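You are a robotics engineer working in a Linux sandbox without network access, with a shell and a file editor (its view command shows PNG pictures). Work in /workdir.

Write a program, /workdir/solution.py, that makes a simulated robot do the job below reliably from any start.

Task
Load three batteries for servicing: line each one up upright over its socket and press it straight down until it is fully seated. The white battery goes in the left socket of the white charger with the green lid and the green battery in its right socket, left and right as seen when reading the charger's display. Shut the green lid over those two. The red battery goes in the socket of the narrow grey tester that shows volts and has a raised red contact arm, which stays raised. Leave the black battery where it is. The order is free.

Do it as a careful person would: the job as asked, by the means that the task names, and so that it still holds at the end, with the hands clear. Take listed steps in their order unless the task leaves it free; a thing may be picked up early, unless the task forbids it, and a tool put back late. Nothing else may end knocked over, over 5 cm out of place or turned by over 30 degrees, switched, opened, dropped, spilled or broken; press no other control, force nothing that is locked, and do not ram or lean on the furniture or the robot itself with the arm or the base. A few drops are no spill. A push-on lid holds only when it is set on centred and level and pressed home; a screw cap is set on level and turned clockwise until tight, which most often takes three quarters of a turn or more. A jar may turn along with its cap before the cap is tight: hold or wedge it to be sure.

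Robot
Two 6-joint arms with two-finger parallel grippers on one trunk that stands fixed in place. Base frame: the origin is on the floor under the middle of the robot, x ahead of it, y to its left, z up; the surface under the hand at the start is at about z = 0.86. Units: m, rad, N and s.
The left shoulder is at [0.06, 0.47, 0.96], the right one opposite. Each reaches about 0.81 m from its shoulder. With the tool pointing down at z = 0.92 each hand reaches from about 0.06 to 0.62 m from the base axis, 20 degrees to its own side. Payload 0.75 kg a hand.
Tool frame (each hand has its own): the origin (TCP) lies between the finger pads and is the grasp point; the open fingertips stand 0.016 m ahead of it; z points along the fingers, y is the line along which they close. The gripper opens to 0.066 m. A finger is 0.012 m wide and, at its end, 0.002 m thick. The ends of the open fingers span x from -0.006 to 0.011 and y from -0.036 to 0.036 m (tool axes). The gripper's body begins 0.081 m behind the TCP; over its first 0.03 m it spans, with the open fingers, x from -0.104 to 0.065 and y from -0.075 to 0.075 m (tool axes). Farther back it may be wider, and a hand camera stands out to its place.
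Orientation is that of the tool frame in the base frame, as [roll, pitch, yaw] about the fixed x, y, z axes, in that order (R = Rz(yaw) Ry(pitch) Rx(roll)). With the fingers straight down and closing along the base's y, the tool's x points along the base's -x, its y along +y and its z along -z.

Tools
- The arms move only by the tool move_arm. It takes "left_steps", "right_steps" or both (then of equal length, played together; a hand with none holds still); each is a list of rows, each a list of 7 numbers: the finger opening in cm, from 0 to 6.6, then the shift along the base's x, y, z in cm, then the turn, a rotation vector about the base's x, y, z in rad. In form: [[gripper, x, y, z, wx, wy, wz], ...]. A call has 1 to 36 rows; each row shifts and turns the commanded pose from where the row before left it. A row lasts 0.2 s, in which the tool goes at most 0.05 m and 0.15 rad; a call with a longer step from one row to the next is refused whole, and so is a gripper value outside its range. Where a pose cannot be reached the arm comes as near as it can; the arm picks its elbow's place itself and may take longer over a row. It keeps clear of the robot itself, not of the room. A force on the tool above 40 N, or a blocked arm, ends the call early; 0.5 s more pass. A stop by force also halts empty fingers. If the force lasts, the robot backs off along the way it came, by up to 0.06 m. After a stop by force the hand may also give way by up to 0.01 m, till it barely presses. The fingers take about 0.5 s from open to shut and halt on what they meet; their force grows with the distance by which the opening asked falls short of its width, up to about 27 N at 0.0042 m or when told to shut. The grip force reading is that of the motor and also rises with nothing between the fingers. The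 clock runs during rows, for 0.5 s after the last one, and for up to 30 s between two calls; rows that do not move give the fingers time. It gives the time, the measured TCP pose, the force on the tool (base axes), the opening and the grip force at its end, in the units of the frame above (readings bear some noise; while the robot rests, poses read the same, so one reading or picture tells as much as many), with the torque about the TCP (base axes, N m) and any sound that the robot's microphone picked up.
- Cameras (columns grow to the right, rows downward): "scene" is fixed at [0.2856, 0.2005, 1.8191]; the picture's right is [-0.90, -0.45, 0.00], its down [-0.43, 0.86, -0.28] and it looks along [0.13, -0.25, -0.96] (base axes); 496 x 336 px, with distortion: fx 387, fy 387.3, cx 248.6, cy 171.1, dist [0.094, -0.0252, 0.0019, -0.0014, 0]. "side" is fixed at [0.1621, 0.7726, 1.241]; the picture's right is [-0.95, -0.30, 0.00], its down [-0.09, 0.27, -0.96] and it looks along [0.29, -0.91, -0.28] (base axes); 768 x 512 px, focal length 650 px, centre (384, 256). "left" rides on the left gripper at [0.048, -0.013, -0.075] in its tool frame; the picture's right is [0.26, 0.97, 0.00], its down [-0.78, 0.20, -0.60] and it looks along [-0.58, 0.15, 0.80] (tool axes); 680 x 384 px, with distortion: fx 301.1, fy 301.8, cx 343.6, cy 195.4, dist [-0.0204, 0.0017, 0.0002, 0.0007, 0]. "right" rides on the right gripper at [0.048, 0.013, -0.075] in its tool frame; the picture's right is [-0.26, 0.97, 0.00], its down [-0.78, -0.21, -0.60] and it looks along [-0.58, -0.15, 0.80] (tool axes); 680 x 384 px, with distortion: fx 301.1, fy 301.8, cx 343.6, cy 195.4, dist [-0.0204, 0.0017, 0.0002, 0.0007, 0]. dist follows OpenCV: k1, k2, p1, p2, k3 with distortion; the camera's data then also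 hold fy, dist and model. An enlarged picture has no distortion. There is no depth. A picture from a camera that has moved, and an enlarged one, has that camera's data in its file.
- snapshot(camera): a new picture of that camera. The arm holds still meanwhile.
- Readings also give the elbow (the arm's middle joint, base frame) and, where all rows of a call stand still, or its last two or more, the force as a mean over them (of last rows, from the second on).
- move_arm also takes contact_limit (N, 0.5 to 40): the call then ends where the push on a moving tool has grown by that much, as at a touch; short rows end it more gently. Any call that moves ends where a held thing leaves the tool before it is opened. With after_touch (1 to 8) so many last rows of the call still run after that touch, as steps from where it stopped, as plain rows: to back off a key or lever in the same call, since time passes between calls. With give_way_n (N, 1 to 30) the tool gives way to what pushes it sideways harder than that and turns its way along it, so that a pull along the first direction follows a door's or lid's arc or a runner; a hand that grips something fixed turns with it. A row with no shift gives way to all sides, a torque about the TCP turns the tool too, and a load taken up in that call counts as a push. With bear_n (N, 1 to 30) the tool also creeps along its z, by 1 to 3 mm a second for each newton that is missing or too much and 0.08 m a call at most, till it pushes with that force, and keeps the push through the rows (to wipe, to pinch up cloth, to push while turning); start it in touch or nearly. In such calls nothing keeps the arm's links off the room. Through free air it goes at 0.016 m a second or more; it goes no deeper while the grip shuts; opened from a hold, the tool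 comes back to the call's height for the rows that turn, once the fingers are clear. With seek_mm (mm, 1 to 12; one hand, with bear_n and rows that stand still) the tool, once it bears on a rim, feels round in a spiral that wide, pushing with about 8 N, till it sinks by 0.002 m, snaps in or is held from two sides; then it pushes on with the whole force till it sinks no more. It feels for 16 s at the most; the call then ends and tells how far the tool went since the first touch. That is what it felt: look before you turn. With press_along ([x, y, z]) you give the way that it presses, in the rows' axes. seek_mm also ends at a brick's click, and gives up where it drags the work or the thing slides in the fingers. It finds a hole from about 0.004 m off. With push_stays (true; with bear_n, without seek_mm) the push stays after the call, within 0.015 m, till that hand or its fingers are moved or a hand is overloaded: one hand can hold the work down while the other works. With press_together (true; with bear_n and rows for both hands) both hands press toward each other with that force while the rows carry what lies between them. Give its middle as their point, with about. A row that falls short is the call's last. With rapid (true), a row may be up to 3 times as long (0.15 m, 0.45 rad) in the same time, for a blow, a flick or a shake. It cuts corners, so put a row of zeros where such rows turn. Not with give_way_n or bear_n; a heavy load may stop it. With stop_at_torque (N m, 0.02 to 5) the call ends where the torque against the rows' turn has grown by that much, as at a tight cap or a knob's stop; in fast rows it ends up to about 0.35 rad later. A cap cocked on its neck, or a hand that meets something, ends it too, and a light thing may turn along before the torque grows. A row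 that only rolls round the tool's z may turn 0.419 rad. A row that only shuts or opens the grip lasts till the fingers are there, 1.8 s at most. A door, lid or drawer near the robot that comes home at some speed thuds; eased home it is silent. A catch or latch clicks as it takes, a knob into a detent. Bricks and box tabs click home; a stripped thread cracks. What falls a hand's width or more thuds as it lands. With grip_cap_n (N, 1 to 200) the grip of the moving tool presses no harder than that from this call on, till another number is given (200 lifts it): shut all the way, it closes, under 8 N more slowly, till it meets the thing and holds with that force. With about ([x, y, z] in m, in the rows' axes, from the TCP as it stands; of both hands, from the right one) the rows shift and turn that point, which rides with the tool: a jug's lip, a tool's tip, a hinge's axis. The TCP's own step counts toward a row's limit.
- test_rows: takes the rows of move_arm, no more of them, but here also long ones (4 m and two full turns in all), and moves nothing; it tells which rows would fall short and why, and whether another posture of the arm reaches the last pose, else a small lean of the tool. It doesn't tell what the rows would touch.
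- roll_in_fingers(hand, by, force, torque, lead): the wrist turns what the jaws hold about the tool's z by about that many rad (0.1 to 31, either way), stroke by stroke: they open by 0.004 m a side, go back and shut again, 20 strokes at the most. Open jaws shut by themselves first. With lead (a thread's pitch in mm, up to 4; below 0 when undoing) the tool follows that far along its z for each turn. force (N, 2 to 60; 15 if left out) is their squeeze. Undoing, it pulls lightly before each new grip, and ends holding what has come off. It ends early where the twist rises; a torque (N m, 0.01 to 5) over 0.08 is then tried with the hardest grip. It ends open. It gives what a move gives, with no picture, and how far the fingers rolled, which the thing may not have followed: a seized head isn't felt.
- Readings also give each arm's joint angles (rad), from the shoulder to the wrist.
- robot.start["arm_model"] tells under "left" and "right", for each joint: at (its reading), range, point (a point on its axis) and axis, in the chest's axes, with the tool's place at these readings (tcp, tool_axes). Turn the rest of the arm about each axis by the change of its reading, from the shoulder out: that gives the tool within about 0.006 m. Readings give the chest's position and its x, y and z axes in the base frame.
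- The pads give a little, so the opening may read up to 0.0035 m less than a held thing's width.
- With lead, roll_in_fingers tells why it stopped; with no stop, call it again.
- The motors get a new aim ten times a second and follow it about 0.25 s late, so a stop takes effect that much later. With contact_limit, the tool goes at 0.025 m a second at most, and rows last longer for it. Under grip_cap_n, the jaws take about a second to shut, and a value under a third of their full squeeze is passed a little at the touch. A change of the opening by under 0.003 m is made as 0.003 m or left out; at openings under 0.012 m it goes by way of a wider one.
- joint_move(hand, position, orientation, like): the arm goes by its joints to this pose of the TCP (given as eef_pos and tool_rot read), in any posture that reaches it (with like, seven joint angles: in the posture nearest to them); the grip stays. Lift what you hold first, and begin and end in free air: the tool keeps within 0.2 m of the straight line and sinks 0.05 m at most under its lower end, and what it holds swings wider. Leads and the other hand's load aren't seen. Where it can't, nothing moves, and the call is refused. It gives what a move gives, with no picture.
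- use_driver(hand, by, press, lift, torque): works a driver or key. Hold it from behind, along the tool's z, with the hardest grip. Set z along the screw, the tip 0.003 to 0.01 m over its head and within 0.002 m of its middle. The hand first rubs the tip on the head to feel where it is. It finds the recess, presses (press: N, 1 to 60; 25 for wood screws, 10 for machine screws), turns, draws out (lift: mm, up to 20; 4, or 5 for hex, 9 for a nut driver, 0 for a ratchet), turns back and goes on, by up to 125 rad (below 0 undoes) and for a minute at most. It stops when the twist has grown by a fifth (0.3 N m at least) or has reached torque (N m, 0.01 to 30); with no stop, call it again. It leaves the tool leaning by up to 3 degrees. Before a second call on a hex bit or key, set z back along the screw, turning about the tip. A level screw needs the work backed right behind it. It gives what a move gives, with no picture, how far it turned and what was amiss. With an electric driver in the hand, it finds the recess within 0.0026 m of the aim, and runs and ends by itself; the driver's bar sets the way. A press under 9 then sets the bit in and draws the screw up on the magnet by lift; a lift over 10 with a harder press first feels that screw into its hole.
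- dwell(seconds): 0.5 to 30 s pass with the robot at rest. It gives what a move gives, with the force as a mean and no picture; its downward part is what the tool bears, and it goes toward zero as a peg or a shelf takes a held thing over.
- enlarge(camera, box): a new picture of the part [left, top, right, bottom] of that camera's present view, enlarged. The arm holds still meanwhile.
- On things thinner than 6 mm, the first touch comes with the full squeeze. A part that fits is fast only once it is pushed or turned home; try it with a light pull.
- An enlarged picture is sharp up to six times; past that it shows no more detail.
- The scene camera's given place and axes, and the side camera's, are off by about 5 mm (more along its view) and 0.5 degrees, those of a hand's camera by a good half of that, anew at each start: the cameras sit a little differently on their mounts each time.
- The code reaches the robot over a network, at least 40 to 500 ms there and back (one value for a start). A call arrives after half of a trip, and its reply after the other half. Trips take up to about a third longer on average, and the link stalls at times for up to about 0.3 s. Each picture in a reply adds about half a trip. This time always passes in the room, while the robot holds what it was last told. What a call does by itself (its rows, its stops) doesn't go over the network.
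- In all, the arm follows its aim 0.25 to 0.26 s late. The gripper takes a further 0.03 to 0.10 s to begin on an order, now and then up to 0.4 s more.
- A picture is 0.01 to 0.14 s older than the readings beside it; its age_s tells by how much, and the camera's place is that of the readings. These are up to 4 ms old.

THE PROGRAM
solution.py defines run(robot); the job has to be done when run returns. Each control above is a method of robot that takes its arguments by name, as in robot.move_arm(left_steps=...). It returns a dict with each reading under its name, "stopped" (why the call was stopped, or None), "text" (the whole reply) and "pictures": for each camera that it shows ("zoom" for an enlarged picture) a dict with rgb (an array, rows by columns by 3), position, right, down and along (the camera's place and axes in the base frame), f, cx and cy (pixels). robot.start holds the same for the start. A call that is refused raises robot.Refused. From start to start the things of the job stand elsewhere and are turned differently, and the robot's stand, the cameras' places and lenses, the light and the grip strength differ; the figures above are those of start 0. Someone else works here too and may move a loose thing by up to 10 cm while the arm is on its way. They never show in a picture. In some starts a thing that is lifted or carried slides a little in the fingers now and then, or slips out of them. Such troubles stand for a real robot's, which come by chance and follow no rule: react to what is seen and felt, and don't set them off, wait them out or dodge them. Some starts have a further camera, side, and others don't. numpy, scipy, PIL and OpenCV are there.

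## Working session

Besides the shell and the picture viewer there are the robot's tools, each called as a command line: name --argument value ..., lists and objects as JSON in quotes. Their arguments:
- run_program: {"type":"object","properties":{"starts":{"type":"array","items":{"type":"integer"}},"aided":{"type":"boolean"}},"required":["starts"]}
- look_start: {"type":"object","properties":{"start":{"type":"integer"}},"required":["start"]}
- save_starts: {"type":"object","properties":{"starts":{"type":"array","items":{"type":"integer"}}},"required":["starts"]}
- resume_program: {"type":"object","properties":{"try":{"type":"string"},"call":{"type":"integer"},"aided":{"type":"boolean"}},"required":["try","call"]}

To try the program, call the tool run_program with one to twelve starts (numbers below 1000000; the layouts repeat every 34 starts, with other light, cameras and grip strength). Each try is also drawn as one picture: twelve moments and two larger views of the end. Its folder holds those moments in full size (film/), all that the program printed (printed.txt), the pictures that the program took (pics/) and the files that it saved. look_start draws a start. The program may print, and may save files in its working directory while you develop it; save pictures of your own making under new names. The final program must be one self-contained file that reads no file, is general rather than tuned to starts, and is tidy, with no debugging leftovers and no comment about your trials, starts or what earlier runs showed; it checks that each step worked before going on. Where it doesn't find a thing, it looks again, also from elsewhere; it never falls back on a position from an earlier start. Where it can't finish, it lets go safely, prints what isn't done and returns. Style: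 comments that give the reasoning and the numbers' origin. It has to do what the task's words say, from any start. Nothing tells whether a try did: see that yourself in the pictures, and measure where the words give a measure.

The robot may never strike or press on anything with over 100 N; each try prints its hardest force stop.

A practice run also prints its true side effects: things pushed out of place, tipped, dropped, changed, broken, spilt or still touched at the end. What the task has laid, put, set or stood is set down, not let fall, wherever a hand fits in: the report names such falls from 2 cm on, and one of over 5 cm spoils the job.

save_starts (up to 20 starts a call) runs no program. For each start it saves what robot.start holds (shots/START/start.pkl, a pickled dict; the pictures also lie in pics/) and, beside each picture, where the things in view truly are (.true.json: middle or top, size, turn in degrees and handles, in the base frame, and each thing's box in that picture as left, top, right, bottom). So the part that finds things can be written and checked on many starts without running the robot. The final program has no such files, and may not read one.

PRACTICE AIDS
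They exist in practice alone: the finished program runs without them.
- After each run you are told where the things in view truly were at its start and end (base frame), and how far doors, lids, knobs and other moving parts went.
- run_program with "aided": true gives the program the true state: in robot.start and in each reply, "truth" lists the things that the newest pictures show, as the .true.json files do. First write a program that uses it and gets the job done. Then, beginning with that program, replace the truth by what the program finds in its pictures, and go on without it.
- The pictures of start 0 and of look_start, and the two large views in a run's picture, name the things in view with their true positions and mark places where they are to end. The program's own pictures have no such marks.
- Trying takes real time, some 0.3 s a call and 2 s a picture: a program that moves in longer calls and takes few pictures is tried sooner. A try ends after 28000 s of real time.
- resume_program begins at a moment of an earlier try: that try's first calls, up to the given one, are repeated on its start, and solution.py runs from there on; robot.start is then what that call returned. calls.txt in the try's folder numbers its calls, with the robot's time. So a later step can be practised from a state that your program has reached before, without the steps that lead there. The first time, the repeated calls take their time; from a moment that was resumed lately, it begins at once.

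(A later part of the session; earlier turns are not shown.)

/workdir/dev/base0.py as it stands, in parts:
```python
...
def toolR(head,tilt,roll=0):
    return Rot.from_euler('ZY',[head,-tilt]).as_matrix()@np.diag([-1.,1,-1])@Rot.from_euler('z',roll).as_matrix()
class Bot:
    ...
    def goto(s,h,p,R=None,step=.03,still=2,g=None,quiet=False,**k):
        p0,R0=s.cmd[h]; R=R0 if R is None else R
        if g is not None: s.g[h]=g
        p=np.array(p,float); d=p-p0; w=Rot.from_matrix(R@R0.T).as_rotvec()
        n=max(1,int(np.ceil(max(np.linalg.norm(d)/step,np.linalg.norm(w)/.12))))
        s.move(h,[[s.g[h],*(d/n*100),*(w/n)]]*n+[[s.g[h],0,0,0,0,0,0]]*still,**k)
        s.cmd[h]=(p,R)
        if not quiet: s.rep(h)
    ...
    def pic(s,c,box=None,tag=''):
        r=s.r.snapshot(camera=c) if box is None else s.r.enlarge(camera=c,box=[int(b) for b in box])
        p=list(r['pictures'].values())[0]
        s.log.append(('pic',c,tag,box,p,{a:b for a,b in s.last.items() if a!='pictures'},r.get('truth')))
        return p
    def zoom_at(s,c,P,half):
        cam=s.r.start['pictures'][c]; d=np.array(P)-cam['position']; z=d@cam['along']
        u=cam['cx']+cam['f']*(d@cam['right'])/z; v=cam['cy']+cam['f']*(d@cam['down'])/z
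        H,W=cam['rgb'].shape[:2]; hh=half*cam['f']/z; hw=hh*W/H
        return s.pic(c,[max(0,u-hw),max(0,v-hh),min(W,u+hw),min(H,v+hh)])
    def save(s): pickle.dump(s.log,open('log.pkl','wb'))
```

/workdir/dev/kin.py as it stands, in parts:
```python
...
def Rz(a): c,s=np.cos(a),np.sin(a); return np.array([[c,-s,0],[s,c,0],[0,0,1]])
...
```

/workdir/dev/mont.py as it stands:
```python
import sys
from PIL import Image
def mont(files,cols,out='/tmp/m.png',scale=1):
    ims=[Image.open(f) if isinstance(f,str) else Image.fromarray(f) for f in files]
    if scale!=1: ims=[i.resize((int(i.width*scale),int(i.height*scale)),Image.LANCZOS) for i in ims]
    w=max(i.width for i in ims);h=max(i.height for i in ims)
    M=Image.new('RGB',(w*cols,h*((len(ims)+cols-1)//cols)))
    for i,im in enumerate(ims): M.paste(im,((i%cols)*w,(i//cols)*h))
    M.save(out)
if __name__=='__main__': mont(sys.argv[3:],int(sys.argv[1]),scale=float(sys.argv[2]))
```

```bash
cd /workdir; cat $(ls -d runs/* | tail -1)/printed.txt | sed 's/  */ /g'
```

```text
right t 2.6 cmd [ 0.25 -0.3 1.15] err mm [2.6 3.2 2.2] deg [ 0.1 0.1 -0.1] F [8.5, 9.7, 9.2] q [0.733, -0.279, 0.0, 1.557, -0.002, 1.878, 0.733] gap 0.066 0.0
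left t 5.7 cmd [0.45 0.13 1.1 ] err mm [ 1.8 -1.8 -8.9] deg [ 0.4 1.6 -0.8] F [13.1, -11.8, 7.5] q [0.709, 0.122, 0.0, 1.461, 0.03, 0.888, -0.028] gap 0.0143 0.0
goto 5.7 qm [-708.4 317.4 1263.6 -30.1 888.9 26.2] c-m [ -9.1 -22.8 11. 31.6 -14.8 -28.6] tau [-0.26 2.17 -2.04] [0.07 0.38 0.03]

anchor 7.7 qm [-708.7 847.5 511.6 -12.4 1107.6 12.5] c-m [ -5.5 -5.5 -16.5 11.4 -1.3 -11. ] tau [ 0.3 -1.54 1.85] [-0.08 -0.31 0. ]
dwell 9.6 qm [-709.4 849.4 507.4 -12. 1107.9 11.8] c-m [ -4.8 -7.3 -12.3 11. -1.6 -10.3] tau [ 0.2 -1.99 1.45] [-0.02 -0.3 -0.01]
dwell 12.6 qm [-710.6 850.9 503.9 -8.9 1109.8 9.5] c-m [-3.6 -8.9 -8.8 7.9 -3.5 -8. ] tau [ 0.19 -1.94 0.84] [-0.06 -0.14 0.03]
dwell 18.5 qm [-712.8 850.4 505.3 -0.9 1106.9 -0.5] c-m [ -1.4 -8.4 -10.2 -0.1 -0.5 2. ] tau [ 0.26 -1.92 0.61] [-0.04 -0.22 0.02]
j0 0 20.1 qm [-713.1 851.3 503.7 -0.7 1107.5 -0.8] c-m [-1.1 -9.3 -8.6 -0.3 -1.2 2.3] tau [ 0.29 -1.83 0.63] [-0.08 -0.22 -0.03]
j0 0 21.6 qm [-713.2 851.6 503.6 -0.6 1107.4 -1. ] c-m [-1. -9.6 -8.5 -0.4 -1.1 2.5] tau [ 0.18 -1.85 0.44] [-0.07 -0.21 0. ]
j0 0 23.1 qm [-713.3 852.4 502.5 -0.6 1107.7 -1. ] c-m [ -1. -10.4 -7.4 -0.4 -1.4 2.5] tau [ 0.18 -1.68 0.41] [-0.05 -0.16 -0.01]
j0 40 24.7 qm [-675.4 854.3 498.6 -2.2 1111.7 2.7] c-m [ 1.2 -12.2 -3.5 1.2 -5.4 -1.2] tau [-0.32 -1.98 0.78] [ 0.05 -0.17 0.01]
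j0 4 26.3 qm [-673.5 854.9 498.2 1.7 1111.5 -0.7] c-m [ 3.3 -12.9 -3.1 -2.7 -5.2 2.2] tau [ 0.03 -1.87 0.5 ] [-0.07 -0.18 -0. ]
j0 4 27.8 qm [-667.9 855.1 497.4 -2.3 1113.1 3.1] c-m [ 1.7 -13. -2.3 1.4 -6.8 -1.6] tau [-0.49 -1.95 1.03] [ 0.11 -0.13 -0. ]
j0 -10 29.4 qm [-674.4 857.5 492.1 -0.1 1117.1 1. ] c-m [ -1.8 -15.4 3.1 -0.8 -10.7 0.5] tau [ 0.27 -1.58 -0.87] [-0.06 0.19 -0.04]
j0 -10 30.9 qm [-685.4 856. 496. 1.6 1115.6 -0.6] c-m [ -0.8 -13.9 -0.9 -2.6 -9.3 2.1] tau [ 0.35 -1.67 0.6 ] [-0.05 -0.11 0.02]
j0 -10 32.5 qm [-695.6 857.2 500.6 2.5 1106.8 -2. ] c-m [ -0.6 -15.2 -5.5 -3.5 -0.5 3.5] tau [ 0.35 -0.62 -0.91] [-0.08 -0.25 -0.04]
j0 -10 34.0 qm [-705.4 857. 502.3 2.3 1108.3 -1.6] c-m [ -0.8 -15. -7.2 -3.3 -1.9 3.2] tau [ 0.41 -1.07 0.7 ] [-0.06 -0.3 0.03]
j0 -10 35.5 qm [-714.7 858. 496.9 2.5 1114.6 -2. ] c-m [ -1.5 -16. -1.8 -3.5 -8.3 3.5] tau [ 0.27 -1.21 0.05] [ 0.01 -0.27 -0.04]
j0 -40 37.1 qm [-752.4 858.1 503.9 -1.8 1103.6 3.3] c-m [ -3.8 -16.1 -8.8 0.8 2.8 -1.8] tau [ 0.1 -0.74 -1.71] [0.08 0.37 0. ]
j0 40 38.6 qm [-717.4 857.7 504.6 0.2 1105.4 1.6] c-m [ 1.2 -15.6 -9.5 -1.2 1. -0.1] tau [-0.06 -1.05 -0.4 ] [0. 0.05 0.03]
dwell 42.5 qm [-717. 857.5 506.5 -0. 1103.5 2. ] c-m [ 0.8 -15.5 -11.4 -1. 2.8 -0.5] tau [-0.15 -0.98 -0.22] [0.09 0.04 0.04]
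j1 40 44.0 qm [-717.4 879.9 516.9 -1.9 1093.8 1. ] c-m [ 1.2 2.1 -21.8 0.9 12.5 0.5] tau [-0.18 -2.69 -1.98] [0.07 0.38 0.01]
j1 4 45.6 qm [-716.5 897.9 504.4 -4.7 1107.3 3. ] c-m [ 0.3 -11.9 -9.3 3.8 -0.9 -1.5] tau [-0.13 -1.81 0.33] [-0.08 0.38 -0.04]
j1 4 47.2 qm [-716.3 900.2 501.7 -4.9 1106.7 3.2] c-m [ 0.1 -10.2 -6.6 3.9 -0.4 -1.7] tau [-0.3 -2.11 -1.66] [-0.09 0.37 -0.07]
j1 -10 48.6 qm [-716.7 898. 504.3 -3.3 1107.3 0.6] c-m [ 0.5 -18. -9.2 2.3 -1. 0.9] tau [-0.62 -1.26 0.12] [ 0.06 0.35 -0.01]
j1 -10 50.2 qm [-716.4 898.5 502. -3.5 1109.1 0.9] c-m [ 0.2 -28.5 -6.9 2.5 -2.7 0.6] tau [-0.2 0.2 0.16] [-0.13 0.16 -0.08]
j1 -10 51.6 qm [-715.6 899.5 495.1 -4. 1115. 1.8] c-m [ -0.6 -39.5 -0. 3. -8.6 -0.3] tau [-0.02 1.38 1.19] [0.07 0.19 0.06]
j1 -10 53.2 qm [-716.1 899. 498.3 -0.6 1109.3 1.5] c-m [ -0.1 -48.9 -3.2 -0.4 -3. 0. ] tau [ 0.29 3.43 -0.16] [-0.05 0.12 0.02]
j1 -10 54.8 qm [-715.8 890.6 500.1 -1.6 1106.9 2.2] c-m [ -0.4 -50.6 -5. 0.7 -0.5 -0.7] tau [0.25 4.2 0.49] [-0.12 -0.04 -0.01]
j1 -40 56.3 qm [-715.9 859.9 492.8 -1.7 1115. 2.1] c-m [ -0.3 -59.8 2.3 0.7 -8.6 -0.6] tau [-0.13 4.5 1.98] [ 0.03 -0.14 -0.02]
j1 40 57.8 qm [-716.3 858.7 496.3 -0.2 1107.6 1.1] c-m [ 0.1 -18.7 -1.2 -0.8 -1.3 0.4] tau [-0.24 -0.47 -0.87] [0.08 0.1 0.01]
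dwell 61.8 qm [-715.8 858. 498.7 -0.8 1107.9 1.7] c-m [ -0.4 -18. -3.6 -0.2 -1.5 -0.2] tau [-0.22 -0.62 -0.67] [0.08 0.08 0.02]
j2 40 63.3 qm [-715.3 858.1 524.3 -2.7 1113.1 2.2] c-m [ -0.9 -18.1 10.8 1.7 -6.8 -0.7] tau [-0.32 -0.96 -1.29] [ 0.08 -0.24 0.03]
j2 4 64.8 qm [-715.1 859.6 541.1 -2.1 1108.9 1.3] c-m [ -1.1 -19.6 -2. 1.1 -2.5 0.2] tau [-0.48 -0.81 -1.77] [0.07 0.42 0.03]
j2 4 66.3 qm [-714.7 859.3 548.6 -3.7 1105.8 3.9] c-m [ -1.5 -19.3 -5.5 2.7 0.6 -2.4] tau [-0.04 0.3 -1.23] [-0.09 -0.25 -0.04]
j2 -10 67.9 qm [-715.1 859.4 546.1 -1. 1102.1 2.4] c-m [ -1.1 -19.3 -13. -0. 4.2 -0.9] tau [-0.09 -0.24 -0.45] [-0.09 0.4 -0.06]
j2 -10 69.4 qm [-715.8 859.6 536.3 1.5 1110.7 2.4] c-m [ -0.4 -19.5 -13.2 -2.5 -4.4 -0.9] tau [ 0.28 -0.63 1.4 ] [-0.07 0.22 -0.01]
j2 -10 71.0 qm [-715.9 859.8 525.5 -0. 1105.3 2.1] c-m [ -0.3 -19.7 -12.4 -1. 1. -0.6] tau [ 0.11 -0.32 -0.5 ] [0.03 0.35 0.03]
j2 -10 72.5 qm [-716.1 858.1 513.9 -1.5 1109.6 1.8] c-m [ -0.1 -18.1 -10.8 0.5 -3.3 -0.3] tau [ 0.07 -0.97 0.6 ] [0.1 0.4 0.08]
j2 -10 74.0 qm [-715.9 858.1 500.1 -0.8 1113.4 3.2] c-m [ -0.3 -18.1 -7. -0.2 -7.1 -1.7] tau [ 0.27 -1. 1.71] [-0.12 -0.35 -0.03]
j2 -40 75.6 qm [-718.3 857.3 455.6 4.6 1115.8 -0.3] c-m [ 2.1 -17.2 -2.4 -5.5 -9.4 1.8] tau [ 0.33 -1.35 1.41] [ 0. -0.13 0.01]
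j2 40 77.2 qm [-718.1 859.6 480.1 0.7 1117.9 0.8] c-m [ 1.9 -19.6 13. -1.7 -11.5 0.7] tau [ 0.17 -1.73 -1.59] [0.1 0.36 0.08]
dwell 81.1 qm [-717.9 858.7 485.7 -0.8 1114.2 3.2] c-m [ 1.7 -18.7 7.4 -0.2 -7.8 -1.7] tau [ 0.2 -1.58 -1.53] [0.07 0.29 0.05]
j3 40 82.6 qm [-718.2 859.5 492.7 41.3 1110.1 -4.1] c-m [ 2. -19.5 0.4 -2.3 -3.7 5.6] tau [ 0.2 -0.99 -1.47] [0.06 0.43 0.02]
j3 4 84.1 qm [-718.3 861.6 491.5 38.9 1111.1 -1.5] c-m [ 2.1 -21.6 1.6 4.1 -4.8 3. ] tau [-0.42 -0.7 -1.23] [0.08 0.31 0.04]
j3 4 85.6 qm [-718.3 861.4 492.9 44.9 1111.9 -3.3] c-m [ 2.1 -21.4 0.2 2.1 -5.6 4.8] tau [ 0.06 -0.43 -0.28] [-0.13 -0.06 -0.07]
j3 -10 87.1 qm [-718.2 860.5 495.5 44.9 1110.2 -3.2] c-m [ 2. -20.5 -2.4 -7.9 -3.8 4.7] tau [-0.05 -0.8 -0.84] [0.02 0.22 0.04]
j3 -10 88.7 qm [-718.3 860.4 502.6 31.7 1102.5 -3.9] c-m [ 2.1 -20.4 -9.5 -4.6 3.9 5.4] tau [-0.01 -0.25 -0.61] [0.09 0.11 0.04]
j3 -10 90.2 qm [-718.3 860.4 502.5 18.3 1109.6 2.3] c-m [ 2.1 -20.4 -9.4 -1.2 -3.2 -0.8] tau [-0.13 -0.58 0.92] [0.06 0.41 0.07]
j3 -10 91.7 qm [-717.1 860.1 502. 4.4 1109.5 3.9] c-m [ 0.9 -20.1 -8.9 2.6 -3.2 -2.4] tau [-0.31 -0.41 1.53] [ 0.08 -0.32 0.04]
j3 -10 93.2 qm [-716.7 858.4 503.4 -6. 1107.8 4.9] c-m [ 0.5 -18.4 -10.3 3. -1.5 -3.4] tau [-0.32 -0.83 -0.12] [0.1 0.32 0.03]
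j3 -40 94.6 qm [-717. 861.1 497.9 -45.3 1112.2 2.5] c-m [ 0.8 -21.1 -4.8 2.4 -5.9 -1. ] tau [-0.4 -0.49 0.36] [0.1 0.03 0.03]
j3 40 96.2 qm [-717.3 859.9 499.6 -7. 1108.1 0.3] c-m [ 1.1 -19.9 -6.5 4. -1.8 1.2] tau [-0.21 -0.9 -0.61] [-0.06 0.37 -0.03]
dwell 100.0 qm [-716.6 859.8 501.5 -7.5 1106.3 1. ] c-m [ 0.4 -19.8 -8.4 4.5 0. 0.5] tau [-0.12 -0.67 -0.71] [-0.1 0.28 -0.09]
j4 40 101.5 qm [-716.3 859.5 505.8 -5.7 1137.3 1.8] c-m [ 0.1 -19.5 -12.7 2.7 9. -0.3] tau [-0.14 0.33 -0.58] [-0. 0.01 -0.02]
j4 4 103.0 qm [-715.5 861.4 502.8 -7.5 1149.4 4.7] c-m [ -0.7 -21.3 -9.7 4.5 0.9 -3.2] tau [ 0.05 -0.29 0.87] [-0.08 -0.07 -0.07]
j4 4 104.5 qm [-716.3 861.5 502.3 -4.8 1149.9 3. ] c-m [ 0.1 -21.5 -9.1 1.8 4.5 -1.5] tau [ 0.03 -0.19 0.17] [-0.06 -0.02 -0.07]
j4 -10 106.1 qm [-716.9 860.4 504.1 -2.2 1140.1 1.4] c-m [ 0.7 -20.4 -11. -0.8 4.2 0.1] tau [ 0.04 0.04 -0.7 ] [-0.07 0.35 -0.03]
j4 -10 107.7 qm [-715.7 862.7 499.7 -3.2 1135.2 4.5] c-m [ -0.5 -22.7 -6.6 0.2 -0.8 -3. ] tau [-0.14 0.05 -0.89] [-0.1 0.39 -0.04]
j4 -10 109.3 qm [-716. 861.7 501.6 -5. 1132.3 3.4] c-m [ -0.2 -21.7 -8.5 2.1 -7.9 -1.9] tau [-0.29 -0.31 1.53] [-0.07 0.36 -0.06]
j4 -10 110.9 qm [-716.7 862.9 498.5 -1.7 1124.2 0.7] c-m [ 0.4 -22.9 -5.4 -1.3 -9.8 0.8] tau [-0.13 -0.91 1.01] [0. 0.28 0.02]
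j4 -10 112.4 qm [-716.1 861.4 497. -2.8 1114.1 2.4] c-m [ -0.1 -21.4 -3.9 -0.2 -9.8 -0.9] tau [-0.14 -1.27 1.02] [0.04 0.18 0.02]
j4 -40 113.9 qm [-715.5 860.3 498.5 -5.7 1068.8 4.3] c-m [ -0.7 -20.3 -5.4 2.7 -4.4 -2.8] tau [ 0.02 -0.64 -0.35] [0.11 0.36 0.06]
j4 40 115.4 qm [-716.5 860.2 500.2 -0.4 1097.2 1. ] c-m [ 0.2 -20.2 -7.1 -2.6 7.2 0.5] tau [ 0.25 0.58 -0.84] [-0.07 -0.34 -0.04]
dwell 119.3 qm [-716.3 859.9 503.2 -1.2 1097.5 2.3] c-m [ 0.1 -19.9 -10.1 -1.8 6.9 -0.8] tau [ 0.11 0.45 -0.62] [-0.07 -0.24 -0.07]
j5 40 120.8 qm [-716.2 860. 503. -2.6 1099.2 35.7] c-m [ 0. -20. -9.9 -0.4 5.2 5.8] tau [-0.04 -0.06 0.41] [ 0.04 -0.3 -0.01]
j5 4 122.3 qm [-716.2 860.2 502.4 -2.6 1099.6 35.7] c-m [ 0. -20.2 -9.3 -0.4 4.7 9.8] tau [-0.27 -0.32 0.58] [ 0.09 -0.35 0.04]
j5 4 123.8 qm [-716. 862.4 489.4 -1.5 1116. 45.7] c-m [ -0.3 -22.4 3.7 -1.5 -11.6 3.8] tau [ 0.11 -0.97 1.61] [-0.04 -0.34 -0.07]
j5 -10 125.3 qm [-715.8 859.8 494. -1.8 1111. 45.9] c-m [ -0.4 -19.8 -0.9 -1.2 -6.7 -6.4] tau [-0.16 -1.12 1.38] [ 0.07 -0.27 0.03]
j5 -10 126.8 qm [-715.5 862. 487.2 -3.2 1117. 38.2] c-m [ -0.7 -22. 5.9 0.2 -12.6 -8.7] tau [-0.28 -1.26 1.61] [ 0.08 -0.37 0.06]
j5 -10 128.3 qm [-715.5 863.8 504. -7.2 1101.7 28.4] c-m [ -0.7 -23.8 -10.9 4.2 2.6 -8.9] tau [-0.13 0.52 -1.12] [0.07 0.36 0.06]
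j5 -10 129.8 qm [-716.2 862.6 509.4 -4. 1097.5 10.8] c-m [ -0. -22.6 -16.3 1. 6.8 -1.3] tau [ 0.17 1.23 -0.68] [-0.11 0.21 -0.04]
j5 -10 131.4 qm [-716.3 861.8 511. -2.7 1096.8 2.3] c-m [ 0.1 -21.8 -17.9 -0.3 7.5 -2.8] tau [0.16 1.09 0.5 ] [-0.07 -0.18 0.03]
j5 -40 132.9 qm [-715.9 863.1 503.5 -3.3 1111.2 -39. ] c-m [ -0.3 -23. -10.4 0.3 -6.9 -1.5] tau [-0.06 0.38 1.4 ] [-0.04 -0.31 0. ]
j5 40 134.5 qm [-715.9 861.7 499.1 -3.3 1110.7 -8.2] c-m [ -0.3 -21.6 -6. 0.3 -6.4 7.7] tau [-0.02 -0.46 1.85] [-0.07 -0.31 -0.06]
dwell 138.4 qm [-715.8 863.4 492.8 -2.7 1113.3 -9.1] c-m [ -0.4 -23.4 0.3 -0.3 -9. 8.6] tau [ 0.01 -0.45 1.37] [-0.1 -0.23 -0.07]
```

```bash
cd /workdir; cat > dev/an2.py <<'E'
import sys,pickle; sys.path.insert(0,'dev')
from kin import *
import matplotlib
E
python3 -c "import matplotlib" ; cat > dev/an2.py <<'E'
import sys,pickle; sys.path.insert(0,'dev')
from kin import *
np.set_printoptions(precision=1,suppress=True,linewidth=200)
log=pickle.load(open('runs/005_start0/log.pkl','rb'))
pose=lambda r,h:(np.array(r[h+'_eef_pos']),Rot.from_euler('xyz',r[h+'_tool_rot']).as_matrix())
p=np.array([.55,.045,1.08]);R=Rot.from_euler('ZY',np.radians([-41,-40])).as_matrix()@np.diag([-1.,1,-1])
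H=Rz(np.radians(-41))
for i,e in enumerate(log[2:]):
    _,h,rows,r=e
    for row in rows: p=p+np.array(row[1:4])/100; R=Rot.from_rotvec(row[4:]).as_matrix()@R
    pm,Rm=pose(r,h)
    if i<13 or i>42: print(r['time_s'],H.T@(pm-p)*1000,H.T@Rot.from_matrix(Rm@R.T).as_rotvec()*1000,r['left_joint angles'],r['right_joint angles'][1:4:2],r['right_eef_pos'],r['chest position'])
E
python3 dev/an2.py
```

```text
20.1 [ 0.1  0.8 -9.8] [-1.3 19.1  3. ] [0.714, 0.658, 0.0, 0.693, 0.002, 1.112, 0.0] [-0.286, 1.562] [0.2512, -0.2984, 1.1515] [-0.0002, -0.0002, 0.9601]
21.6 [ 0.2  0.7 -9.9] [-1.3 19.1  3. ] [0.714, 0.66, 0.0, 0.693, 0.0, 1.112, 0.0] [-0.286, 1.564] [0.2512, -0.2985, 1.1515] [-0.0002, -0.0002, 0.9601]
23.1 [  0.3   0.7 -10. ] [-1.3 19.1  3. ] [0.714, 0.66, 0.0, 0.693, 0.0, 1.112, 0.0] [-0.286, 1.564] [0.2511, -0.2986, 1.1516] [-0.0002, -0.0002, 0.9601]
24.7 [  0.3  -1.  -10.1] [-1.3 21.1 -2.4] [0.675, 0.66, 0.0, 0.693, 0.002, 1.112, -0.003] [-0.286, 1.564] [0.251, -0.2986, 1.1516] [-0.0002, -0.0002, 0.9601]
26.3 [  0.5  -1.7 -10.3] [ 0.3 21.2 -1. ] [0.674, 0.66, 0.0, 0.693, 0.0, 1.112, -0.002] [-0.286, 1.564] [0.251, -0.2987, 1.1517] [-0.0002, -0.0002, 0.9601]
27.8 [  0.3  -1.3 -10.3] [-1.3 22.1 -3.3] [0.668, 0.66, 0.0, 0.691, 0.0, 1.115, -0.002] [-0.288, 1.564] [0.2509, -0.2988, 1.1518] [-0.0002, -0.0002, 0.9601]
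29.4 [  0.3   1.3 -10.1] [-0.4 23.1  2.4] [0.675, 0.661, 0.0, 0.689, 0.0, 1.115, -0.002] [-0.288, 1.564] [0.2509, -0.2988, 1.1518] [-0.0002, -0.0002, 0.9601]
30.9 [  0.1   1.  -10.6] [ 0.5 24.2  3. ] [0.686, 0.661, 0.0, 0.689, -0.002, 1.117, 0.0] [-0.288, 1.564] [0.2508, -0.2991, 1.152] [-0.0002, -0.0002, 0.9601]
32.5 [  1.1   1.  -12.2] [ 0.8 21.2  4. ] [0.695, 0.663, 0.0, 0.695, -0.002, 1.108, 0.0] [-0.288, 1.564] [0.2508, -0.2991, 1.152] [-0.0002, -0.0002, 0.9601]
34.0 [  0.8   1.1 -13. ] [ 1.  24.1  4. ] [0.705, 0.663, 0.0, 0.696, -0.003, 1.11, 0.0] [-0.288, 1.564] [0.2507, -0.2992, 1.1521] [-0.0002, -0.0002, 0.9601]
35.5 [  0.4   1.6 -12.2] [ 1.2 26.1  5. ] [0.714, 0.663, 0.0, 0.691, -0.002, 1.115, 0.0] [-0.288, 1.564] [0.2507, -0.2992, 1.1522] [-0.0002, -0.0002, 0.9601]
37.1 [  1.6   2.3 -13.8] [ 1.2 22.1  2.3] [0.752, 0.665, 0.0, 0.696, 0.002, 1.107, -0.003] [-0.29, 1.564] [0.2506, -0.2993, 1.1522] [-0.0002, -0.0002, 0.9601]
38.6 [  1.1  -0.6 -14. ] [ 1.3 24.1 -1. ] [0.717, 0.663, 0.0, 0.698, 0.0, 1.107, -0.003] [-0.29, 1.564] [0.2506, -0.2993, 1.1523] [-0.0002, -0.0002, 0.9601]
101.5 [  2.4  -0.5 -16.7] [-2.4 23.1 -0.9] [0.716, 0.667, 0.0, 0.695, 0.005, 1.141, -0.003] [-0.295, 1.564] [0.2498, -0.2999, 1.1536] [-0.0002, -0.0002, 0.9601]
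103.0 [  1.5  -0.4 -17.6] [-2.4 30.1 -2.9] [0.716, 0.667, 0.0, 0.696, 0.005, 1.152, -0.003] [-0.295, 1.564] [0.2498, -0.2999, 1.1536] [-0.0002, -0.0002, 0.9601]
104.5 [  2.2  -0.4 -17. ] [-0.8 26.1 -1.7] [0.716, 0.667, 0.0, 0.696, 0.005, 1.152, -0.003] [-0.295, 1.564] [0.2497, -0.3001, 1.1538] [-0.0002, -0.0002, 0.9601]
106.1 [  1.9  -0.3 -17.1] [ 0.8 27.1 -0.5] [0.716, 0.667, 0.0, 0.695, 0.003, 1.143, -0.003] [-0.295, 1.564] [0.2497, -0.3001, 1.1538] [-0.0002, -0.0002, 0.9601]
107.7 [  1.8   0.3 -17.5] [ 1.6 30.1 -1.9] [0.716, 0.667, 0.0, 0.696, 0.002, 1.134, -0.003] [-0.295, 1.564] [0.2497, -0.3002, 1.1538] [-0.0002, -0.0002, 0.9601]
109.3 [  0.4  -0.2 -18.5] [-0.8 38.1 -1.8] [0.716, 0.667, 0.0, 0.696, 0.005, 1.133, -0.003] [-0.295, 1.564] [0.2497, -0.3002, 1.1538] [-0.0002, -0.0002, 0.9601]
110.9 [  0.5  -0.1 -18.3] [ 0.8 38.1  0.4] [0.716, 0.667, 0.0, 0.696, 0.003, 1.124, -0.003] [-0.295, 1.564] [0.2496, -0.3002, 1.1538] [-0.0002, -0.0002, 0.9601]
112.4 [  0.6   0.1 -16.8] [ 0.8 35.1 -0.6] [0.716, 0.667, 0.0, 0.691, 0.003, 1.115, -0.003] [-0.295, 1.564] [0.2496, -0.3002, 1.1538] [-0.0002, -0.0002, 0.9601]
113.9 [  1.3  -0.  -16.2] [-0.7 30.1 -2. ] [0.716, 0.667, 0.0, 0.689, 0.003, 1.072, -0.003] [-0.295, 1.564] [0.2496, -0.3002, 1.1538] [-0.0002, -0.0002, 0.9601]
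115.4 [  2.8   0.3 -15.2] [ 2.3 20.1  0.7] [0.716, 0.667, 0.0, 0.689, 0.002, 1.101, -0.003] [-0.295, 1.564] [0.2496, -0.3002, 1.1539] [-0.0002, -0.0002, 0.9601]
120.8 [  2.2   0.1 -16.5] [-3.3 24.7  4.6] [0.716, 0.667, 0.0, 0.693, 0.003, 1.103, -0.037] [-0.295, 1.564] [0.2496, -0.3002, 1.1539] [-0.0002, -0.0002, 0.9601]
122.3 [  2.2   0.1 -16.4] [-5.8 24.8  7.6] [0.716, 0.667, 0.0, 0.693, 0.003, 1.103, -0.037] [-0.295, 1.564] [0.2496, -0.3002, 1.1539] [-0.0002, -0.0002, 0.9601]
123.8 [  1.1   0.4 -14.5] [-0.9 30.4  3.5] [0.716, 0.667, 0.0, 0.686, 0.002, 1.115, -0.045] [-0.295, 1.564] [0.2496, -0.3002, 1.1539] [-0.0002, -0.0002, 0.9601]
125.3 [  1.2   0.5 -14.1] [ 5.3 27.4 -4.2] [0.716, 0.667, 0.0, 0.684, 0.002, 1.115, -0.045] [-0.297, 1.564] [0.2496, -0.3002, 1.1539] [-0.0002, -0.0002, 0.9601]
126.8 [  1.1   0.4 -13.4] [ 5.3 28.7 -6. ] [0.716, 0.668, 0.0, 0.681, 0.002, 1.119, -0.038] [-0.297, 1.564] [0.2496, -0.3002, 1.1539] [-0.0002, -0.0002, 0.9601]
128.3 [  2.1  -0.3 -19.7] [ 1.6 32.  -7. ] [0.716, 0.668, 0.0, 0.7, 0.007, 1.101, -0.028] [-0.297, 1.564] [0.2496, -0.3002, 1.154] [-0.0002, -0.0002, 0.9601]
129.8 [  2.1  -0.1 -20.7] [-0.1 32.1 -1.1] [0.716, 0.668, 0.0, 0.703, 0.005, 1.1, -0.012] [-0.297, 1.564] [0.2496, -0.3002, 1.154] [-0.0002, -0.0002, 0.9601]
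131.4 [  2.    0.  -20.7] [ 2.  32.1 -2.1] [0.716, 0.668, 0.0, 0.703, 0.003, 1.1, -0.003] [-0.297, 1.564] [0.2496, -0.3002, 1.154] [-0.0002, -0.0002, 0.9601]
132.9 [  0.6   0.1 -20.2] [ 0.7 40.4 -1. ] [0.716, 0.668, 0.0, 0.7, 0.003, 1.11, 0.038] [-0.297, 1.564] [0.2496, -0.3003, 1.154] [-0.0002, -0.0002, 0.9601]
134.5 [  0.9   0.2 -17.4] [-5.1 34.1  6.2] [0.716, 0.667, 0.0, 0.693, 0.003, 1.112, 0.007] [-0.297, 1.564] [0.2496, -0.3003, 1.154] [-0.0002, -0.0002, 0.9601]Traceback (most recent call last):
  File "<string>", line 1, in <module>
    import matplotlib
ModuleNotFoundError: No module named 'matplotlib'
```

```bash
cd /workdir; cat dev/base0.py dev/kin.py - > solution.py <<'E'
def run(robot):
    b=Bot(robot); D=np.radians
    b.goto('right',[.2,-.4,1.15]); b.goto('left',[.2,.35,1.15])
    b.zoom_at('scene',[.56,0,.92],.085)
    b.zoom_at('scene',[.46,.17,.92],.085)
    b.zoom_at('side',[.57,0,.935],.095)
    b.zoom_at('side',[.46,.17,.935],.095)
    b.zoom_at('side',[.449,.305,.885],.04)
    b.goto('right',[.40,-.12,1.06],toolR(D(35),D(10)))
    b.pic('right'); b.pic('right',[200,60,480,220])
    b.goto('right',[.42,-.09,.99],toolR(D(35),D(40)))
    b.pic('right'); b.pic('right',[200,0,480,160])
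    b.goto('right',[.3,-.2,1.1]);b.goto('right',[.2,-.4,1.15])
    b.goto('left',[.36,.25,1.06],toolR(D(-35),D(10)))
    b.pic('left'); b.pic('left',[200,60,480,220])
    # pick red
    R=toolR(D(-30),D(30)); P=np.array([.449,.305,.905])
    b.goto('left',P-.06*R[:,2]+[0,0,.02],R); b.pic('left')
    b.goto('left',P-.02*R[:,2]); b.pic('left')
    b.goto('left',P); b.pic('left');  b.zoom_at('side',P,.05)
    b.goto('left',P,g=0,still=6); b.pic('left');  b.zoom_at('side',P,.05)
    b.pic('left',[220,20,500,180])
    b.goto('left',P+[0,0,.06]); b.pic('left')
    W=np.array([.47,.17,.927]); R=toolR(D(-36),D(30))
    b.goto('left',[.43,.22,.98],R); b.pic('left')
    b.goto('left',W+[0,0,.045],R); b.pic('left')
    b.goto('left',W+[0,0,.03],R); b.pic('left'); b.pic('left',[220,0,500,160]); b.zoom_at('side',W,.05); b.zoom_at('scene',W,.05)
    b.save()
E
```

```text
(no output)
```

run_program --starts '[0]'

```text
start 0: the program ran to its end; ended at 52 s after 40 calls; force stops 0; side effects: cell is still touched; picture: runs/006_start0/film.png
truly, at the start (base frame, m): rechargeable battery middle [0.463, 0.021, 0.885], turned -122.0 degrees; battery charger first well top [0.57, 0.03, 0.882], turned -90.0 degrees; rechargeable battery middle [0.478, -0.166, 0.885], turned -158.0 degrees; battery charger second well top [0.57, -0.03, 0.882], turned -90.0 degrees; battery charger lid middle [0.619, 0.0, 0.97], turned to 100.2 degrees (shut 0.0, open 105.0); alkaline battery middle [0.449, 0.305, 0.885], turned 50.0 degrees; battery tester well top [0.47, 0.17, 0.882], turned -90.0 degrees; light bulb middle [0.408, -0.24, 0.917], turned 90.0 degrees; alkaline battery middle [0.34, -0.02, 0.885], turned 90.0 degrees; battery tester test button middle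 [0.432, 0.142, 0.885], slid to -0.0 (shut 0.0, open 0.003); battery tester contact lid middle [0.518, 0.17, 0.97], turned to 100.1 degrees (shut 0.0, open 105.0); battery tester middle [0.45, 0.17, 0.898], turned -90.0 degrees; light bulb middle [0.408, -0.335, 0.917], turned 90.0 degrees; bulb stand middle [0.408, -0.335, 0.871], turned -90.0 degrees; light bulb middle [0.408, -0.43, 0.917], turned 90.0 degrees; battery charger middle [0.55, 0.0, 0.896], turned -90.0 degrees
truly, at the end (base frame, m): rechargeable battery middle [0.463, 0.021, 0.885], turned -122.0 degrees; battery charger first well top [0.57, 0.03, 0.882], turned -90.0 degrees; rechargeable battery middle [0.478, -0.166, 0.885], turned -158.0 degrees; battery charger second well top [0.57, -0.03, 0.882], turned -90.0 degrees; battery charger lid middle [0.619, 0.0, 0.97], turned to 100.2 degrees (shut 0.0, open 105.0); alkaline battery middle [0.474, 0.171, 0.937], turned 38.0 degrees; battery tester well top [0.47, 0.17, 0.882], turned -90.0 degrees; battery tester contact lid middle [0.518, 0.17, 0.97], turned to 100.1 degrees (shut 0.0, open 105.0); battery tester middle [0.45, 0.17, 0.898], turned -90.0 degrees; battery tester test button middle [0.432, 0.142, 0.885], slid to -0.0 (shut 0.0, open 0.003); drive eraser start button middle [0.653, 0.23, 1.003], slid to -0.0 (shut 0.0, open 0.003); battery charger middle [0.55, 0.0, 0.896], turned -90.0 degrees; drive eraser drawer middle [0.65, 0.28, 0.888], slid to 0.0 (shut 0.0, open 0.17); alkaline battery middle [0.34, -0.02, 0.885], turned 90.0 degrees; drive eraser middle [0.693, 0.28, 0.93], turned -90.0 degrees; light bulb middle [0.408, -0.43, 0.917], turned 90.0 degrees
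truly, parts that move: battery charger lid turns from 0 (shut) to 105 (open) degrees: 100.2 at the start, 100.2 to 100.2 on the way, 100.2 at the end; battery tester test button slides from 0 (shut) to 3 (open) mm: -0 at the start, -0 to -0 on the way, -0 at the end; battery tester contact lid turns from 0 (shut) to 105 (open) degrees: 100.1 at the start, 100.1 to 100.1 on the way, 100.1 at the end; bulb tester test button slides from 0 (shut) to 3 (open) mm: -0 at the start, -0 to -0 on the way, -0 at the end; drive eraser start button slides from 0 (shut) to 3 (open) mm: -0 at the start, -0 to -0 on the way, -0 at the end; drive eraser drawer slides from 0 (shut) to 170 (open) mm: 0 at the start, 0 to 0 on the way, 0 at the end
right t 3.2 cmd [ 0.2  -0.4   1.15] err mm [2.2 0.8 6.9] deg [ 0.5 -0.2 -0.1] F [6.9, 5.6, 9.3] q [0.463, -0.592, 0.0, 1.772, -0.002, 1.965, 0.463] gap 0.066 0.0
left t 6.3 cmd [0.2  0.35 1.15] err mm [ 2.6 -1.2  5.6] deg [-0.3 -0.   0.1] F [8.1, -8.1, 9.7] q [0.702, -0.504, 0.0, 1.721, 0.002, 1.934, 0.703] gap 0.066 0.0
right t 13.3 cmd [ 0.4  -0.12  1.06] err mm [-0.9 -3.1  0.3] deg [ 0.4  1.  -0.3] F [-15.2, -15.5, -11.2] q [0.805, 0.333, 0.0, 1.126, -0.017, 1.52, 0.199] gap 0.066 0.1
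right t 16.9 cmd [ 0.42 -0.09  0.99] err mm [  1.1  -1.8 -12.3] deg [-0.9  1.8  0.6] F [13.8, 13.8, -0.1] q [0.864, 0.213, 0.0, 1.717, -0.265, 0.578, 0.419] gap 0.066 0.0
right t 20.8 cmd [ 0.3 -0.2  1.1] err mm [ 5.1  1.5 -0.8] deg [-0.   1.   0.4] F [8.7, 11.2, 5.6] q [0.944, -0.38, 0.0, 1.974, -0.25, 0.904, 0.417] gap 0.066 0.1
right t 23.8 cmd [ 0.2  -0.4   1.15] err mm [ 1.6 -1.5  1.5] deg [1.1 1.4 0.5] F [4.3, 3.0, -7.9] q [-0.213, -1.019, 0.0, 2.112, 0.506, 1.56, -0.698] gap 0.066 0.0
left t 26.5 cmd [0.36 0.25 1.06] err mm [-3.1  3.7  4.7] deg [-0.5  1.1  0.1] F [-12.7, 7.2, -6.9] q [0.621, -0.082, 0.0, 1.66, 0.016, 1.4, 0.01] gap 0.066 0.2
left t 30.1 cmd [0.423 0.32  0.977] err mm [-0.1  2.4 -0.8] deg [-0.4  1.5 -0.8] F [12.6, -6.0, 3.3] q [0.328, -0.131, 0.0, 2.091, 0.182, 0.698, -0.314] gap 0.066 0.0
left t 32.5 cmd [0.4403 0.31   0.9223] err mm [-0.3  3.8  7.1] deg [-0.8  0.2 -0.4] F [0.9, 0.2, 7.2] q [0.337, -0.007, 0.0, 2.135, 0.227, 0.51, -0.361] gap 0.066 0.1
left t 34.6 cmd [0.449 0.305 0.905] err mm [-3.8  5.1  3.4] deg [-0.6  0.9 -0.4] F [-7.7, 2.2, 3.7] q [0.342, 0.056, 0.0, 2.135, 0.244, 0.459, -0.379] gap 0.066 0.0
left t 38.5 cmd [0.449 0.305 0.905] err mm [-2.9  4.   3. ] deg [-0.7  0.8 -0.6] F [-9.8, 3.1, 1.4] q [0.342, 0.059, 0.0, 2.133, 0.255, 0.456, -0.389] gap 0.0122 26.8
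left t 42.4 cmd [0.449 0.305 0.965] err mm [ -5.5   4.8 -11.3] deg [-0.   2.7 -0.5] F [2.8, 0.6, -8.8] q [0.344, -0.017, 0.0, 2.037, 0.18, 0.656, -0.3] gap 0.0122 27.2
left t 44.9 cmd [0.43 0.22 0.98] err mm [-4.6  5.1  1.7] deg [-0.7  0.8 -0.5] F [-12.8, 9.0, -4.9] q [0.567, 0.0, 0.0, 1.929, 0.077, 0.696, -0.11] gap 0.0122 27.1
left t 47.4 cmd [0.47  0.17  0.972] err mm [-3.1  4.5 -0.1] deg [-0.6  0.8 -0.5] F [-14.1, 10.9, -4.0] q [0.618, 0.208, 0.0, 1.689, 0.035, 0.728, -0.035] gap 0.0122 26.8
left t 49.6 cmd [0.47  0.17  0.957] err mm [-0.4  2.8  4.8] deg [-0.9  0.3 -0.4] F [2.1, -1.1, 6.5] q [0.62, 0.223, 0.0, 1.705, 0.035, 0.686, -0.035] gap 0.0122 27.4
```

```bash
cd /workdir; R=$(ls -d runs/* | tail -1); F=$(ls $R/pics/*.png | grep -v 000_); echo $F | sed 's/runs[^ ]*\///g'; python3 dev/mont.py 3 0.85 $(echo $F | cut -d' ' -f1-11); cp /tmp/m.png /tmp/m1.png;  python3 dev/mont.py 3 0.85 $(echo $F | cut -d' ' -f12-)
```

```text
004_zoom.png 005_zoom.png 006_zoom.png 007_zoom.png 008_zoom.png 011_right.png 012_zoom.png 014_right.png 015_zoom.png 021_left.png 022_zoom.png 024_left.png 027_left.png 029_left.png 030_zoom.png 033_left.png 034_zoom.png 035_zoom.png 037_left.png 040_left.png 042_left.png 044_left.png 046_zoom.png 047_zoom.png 048_zoom.png
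```

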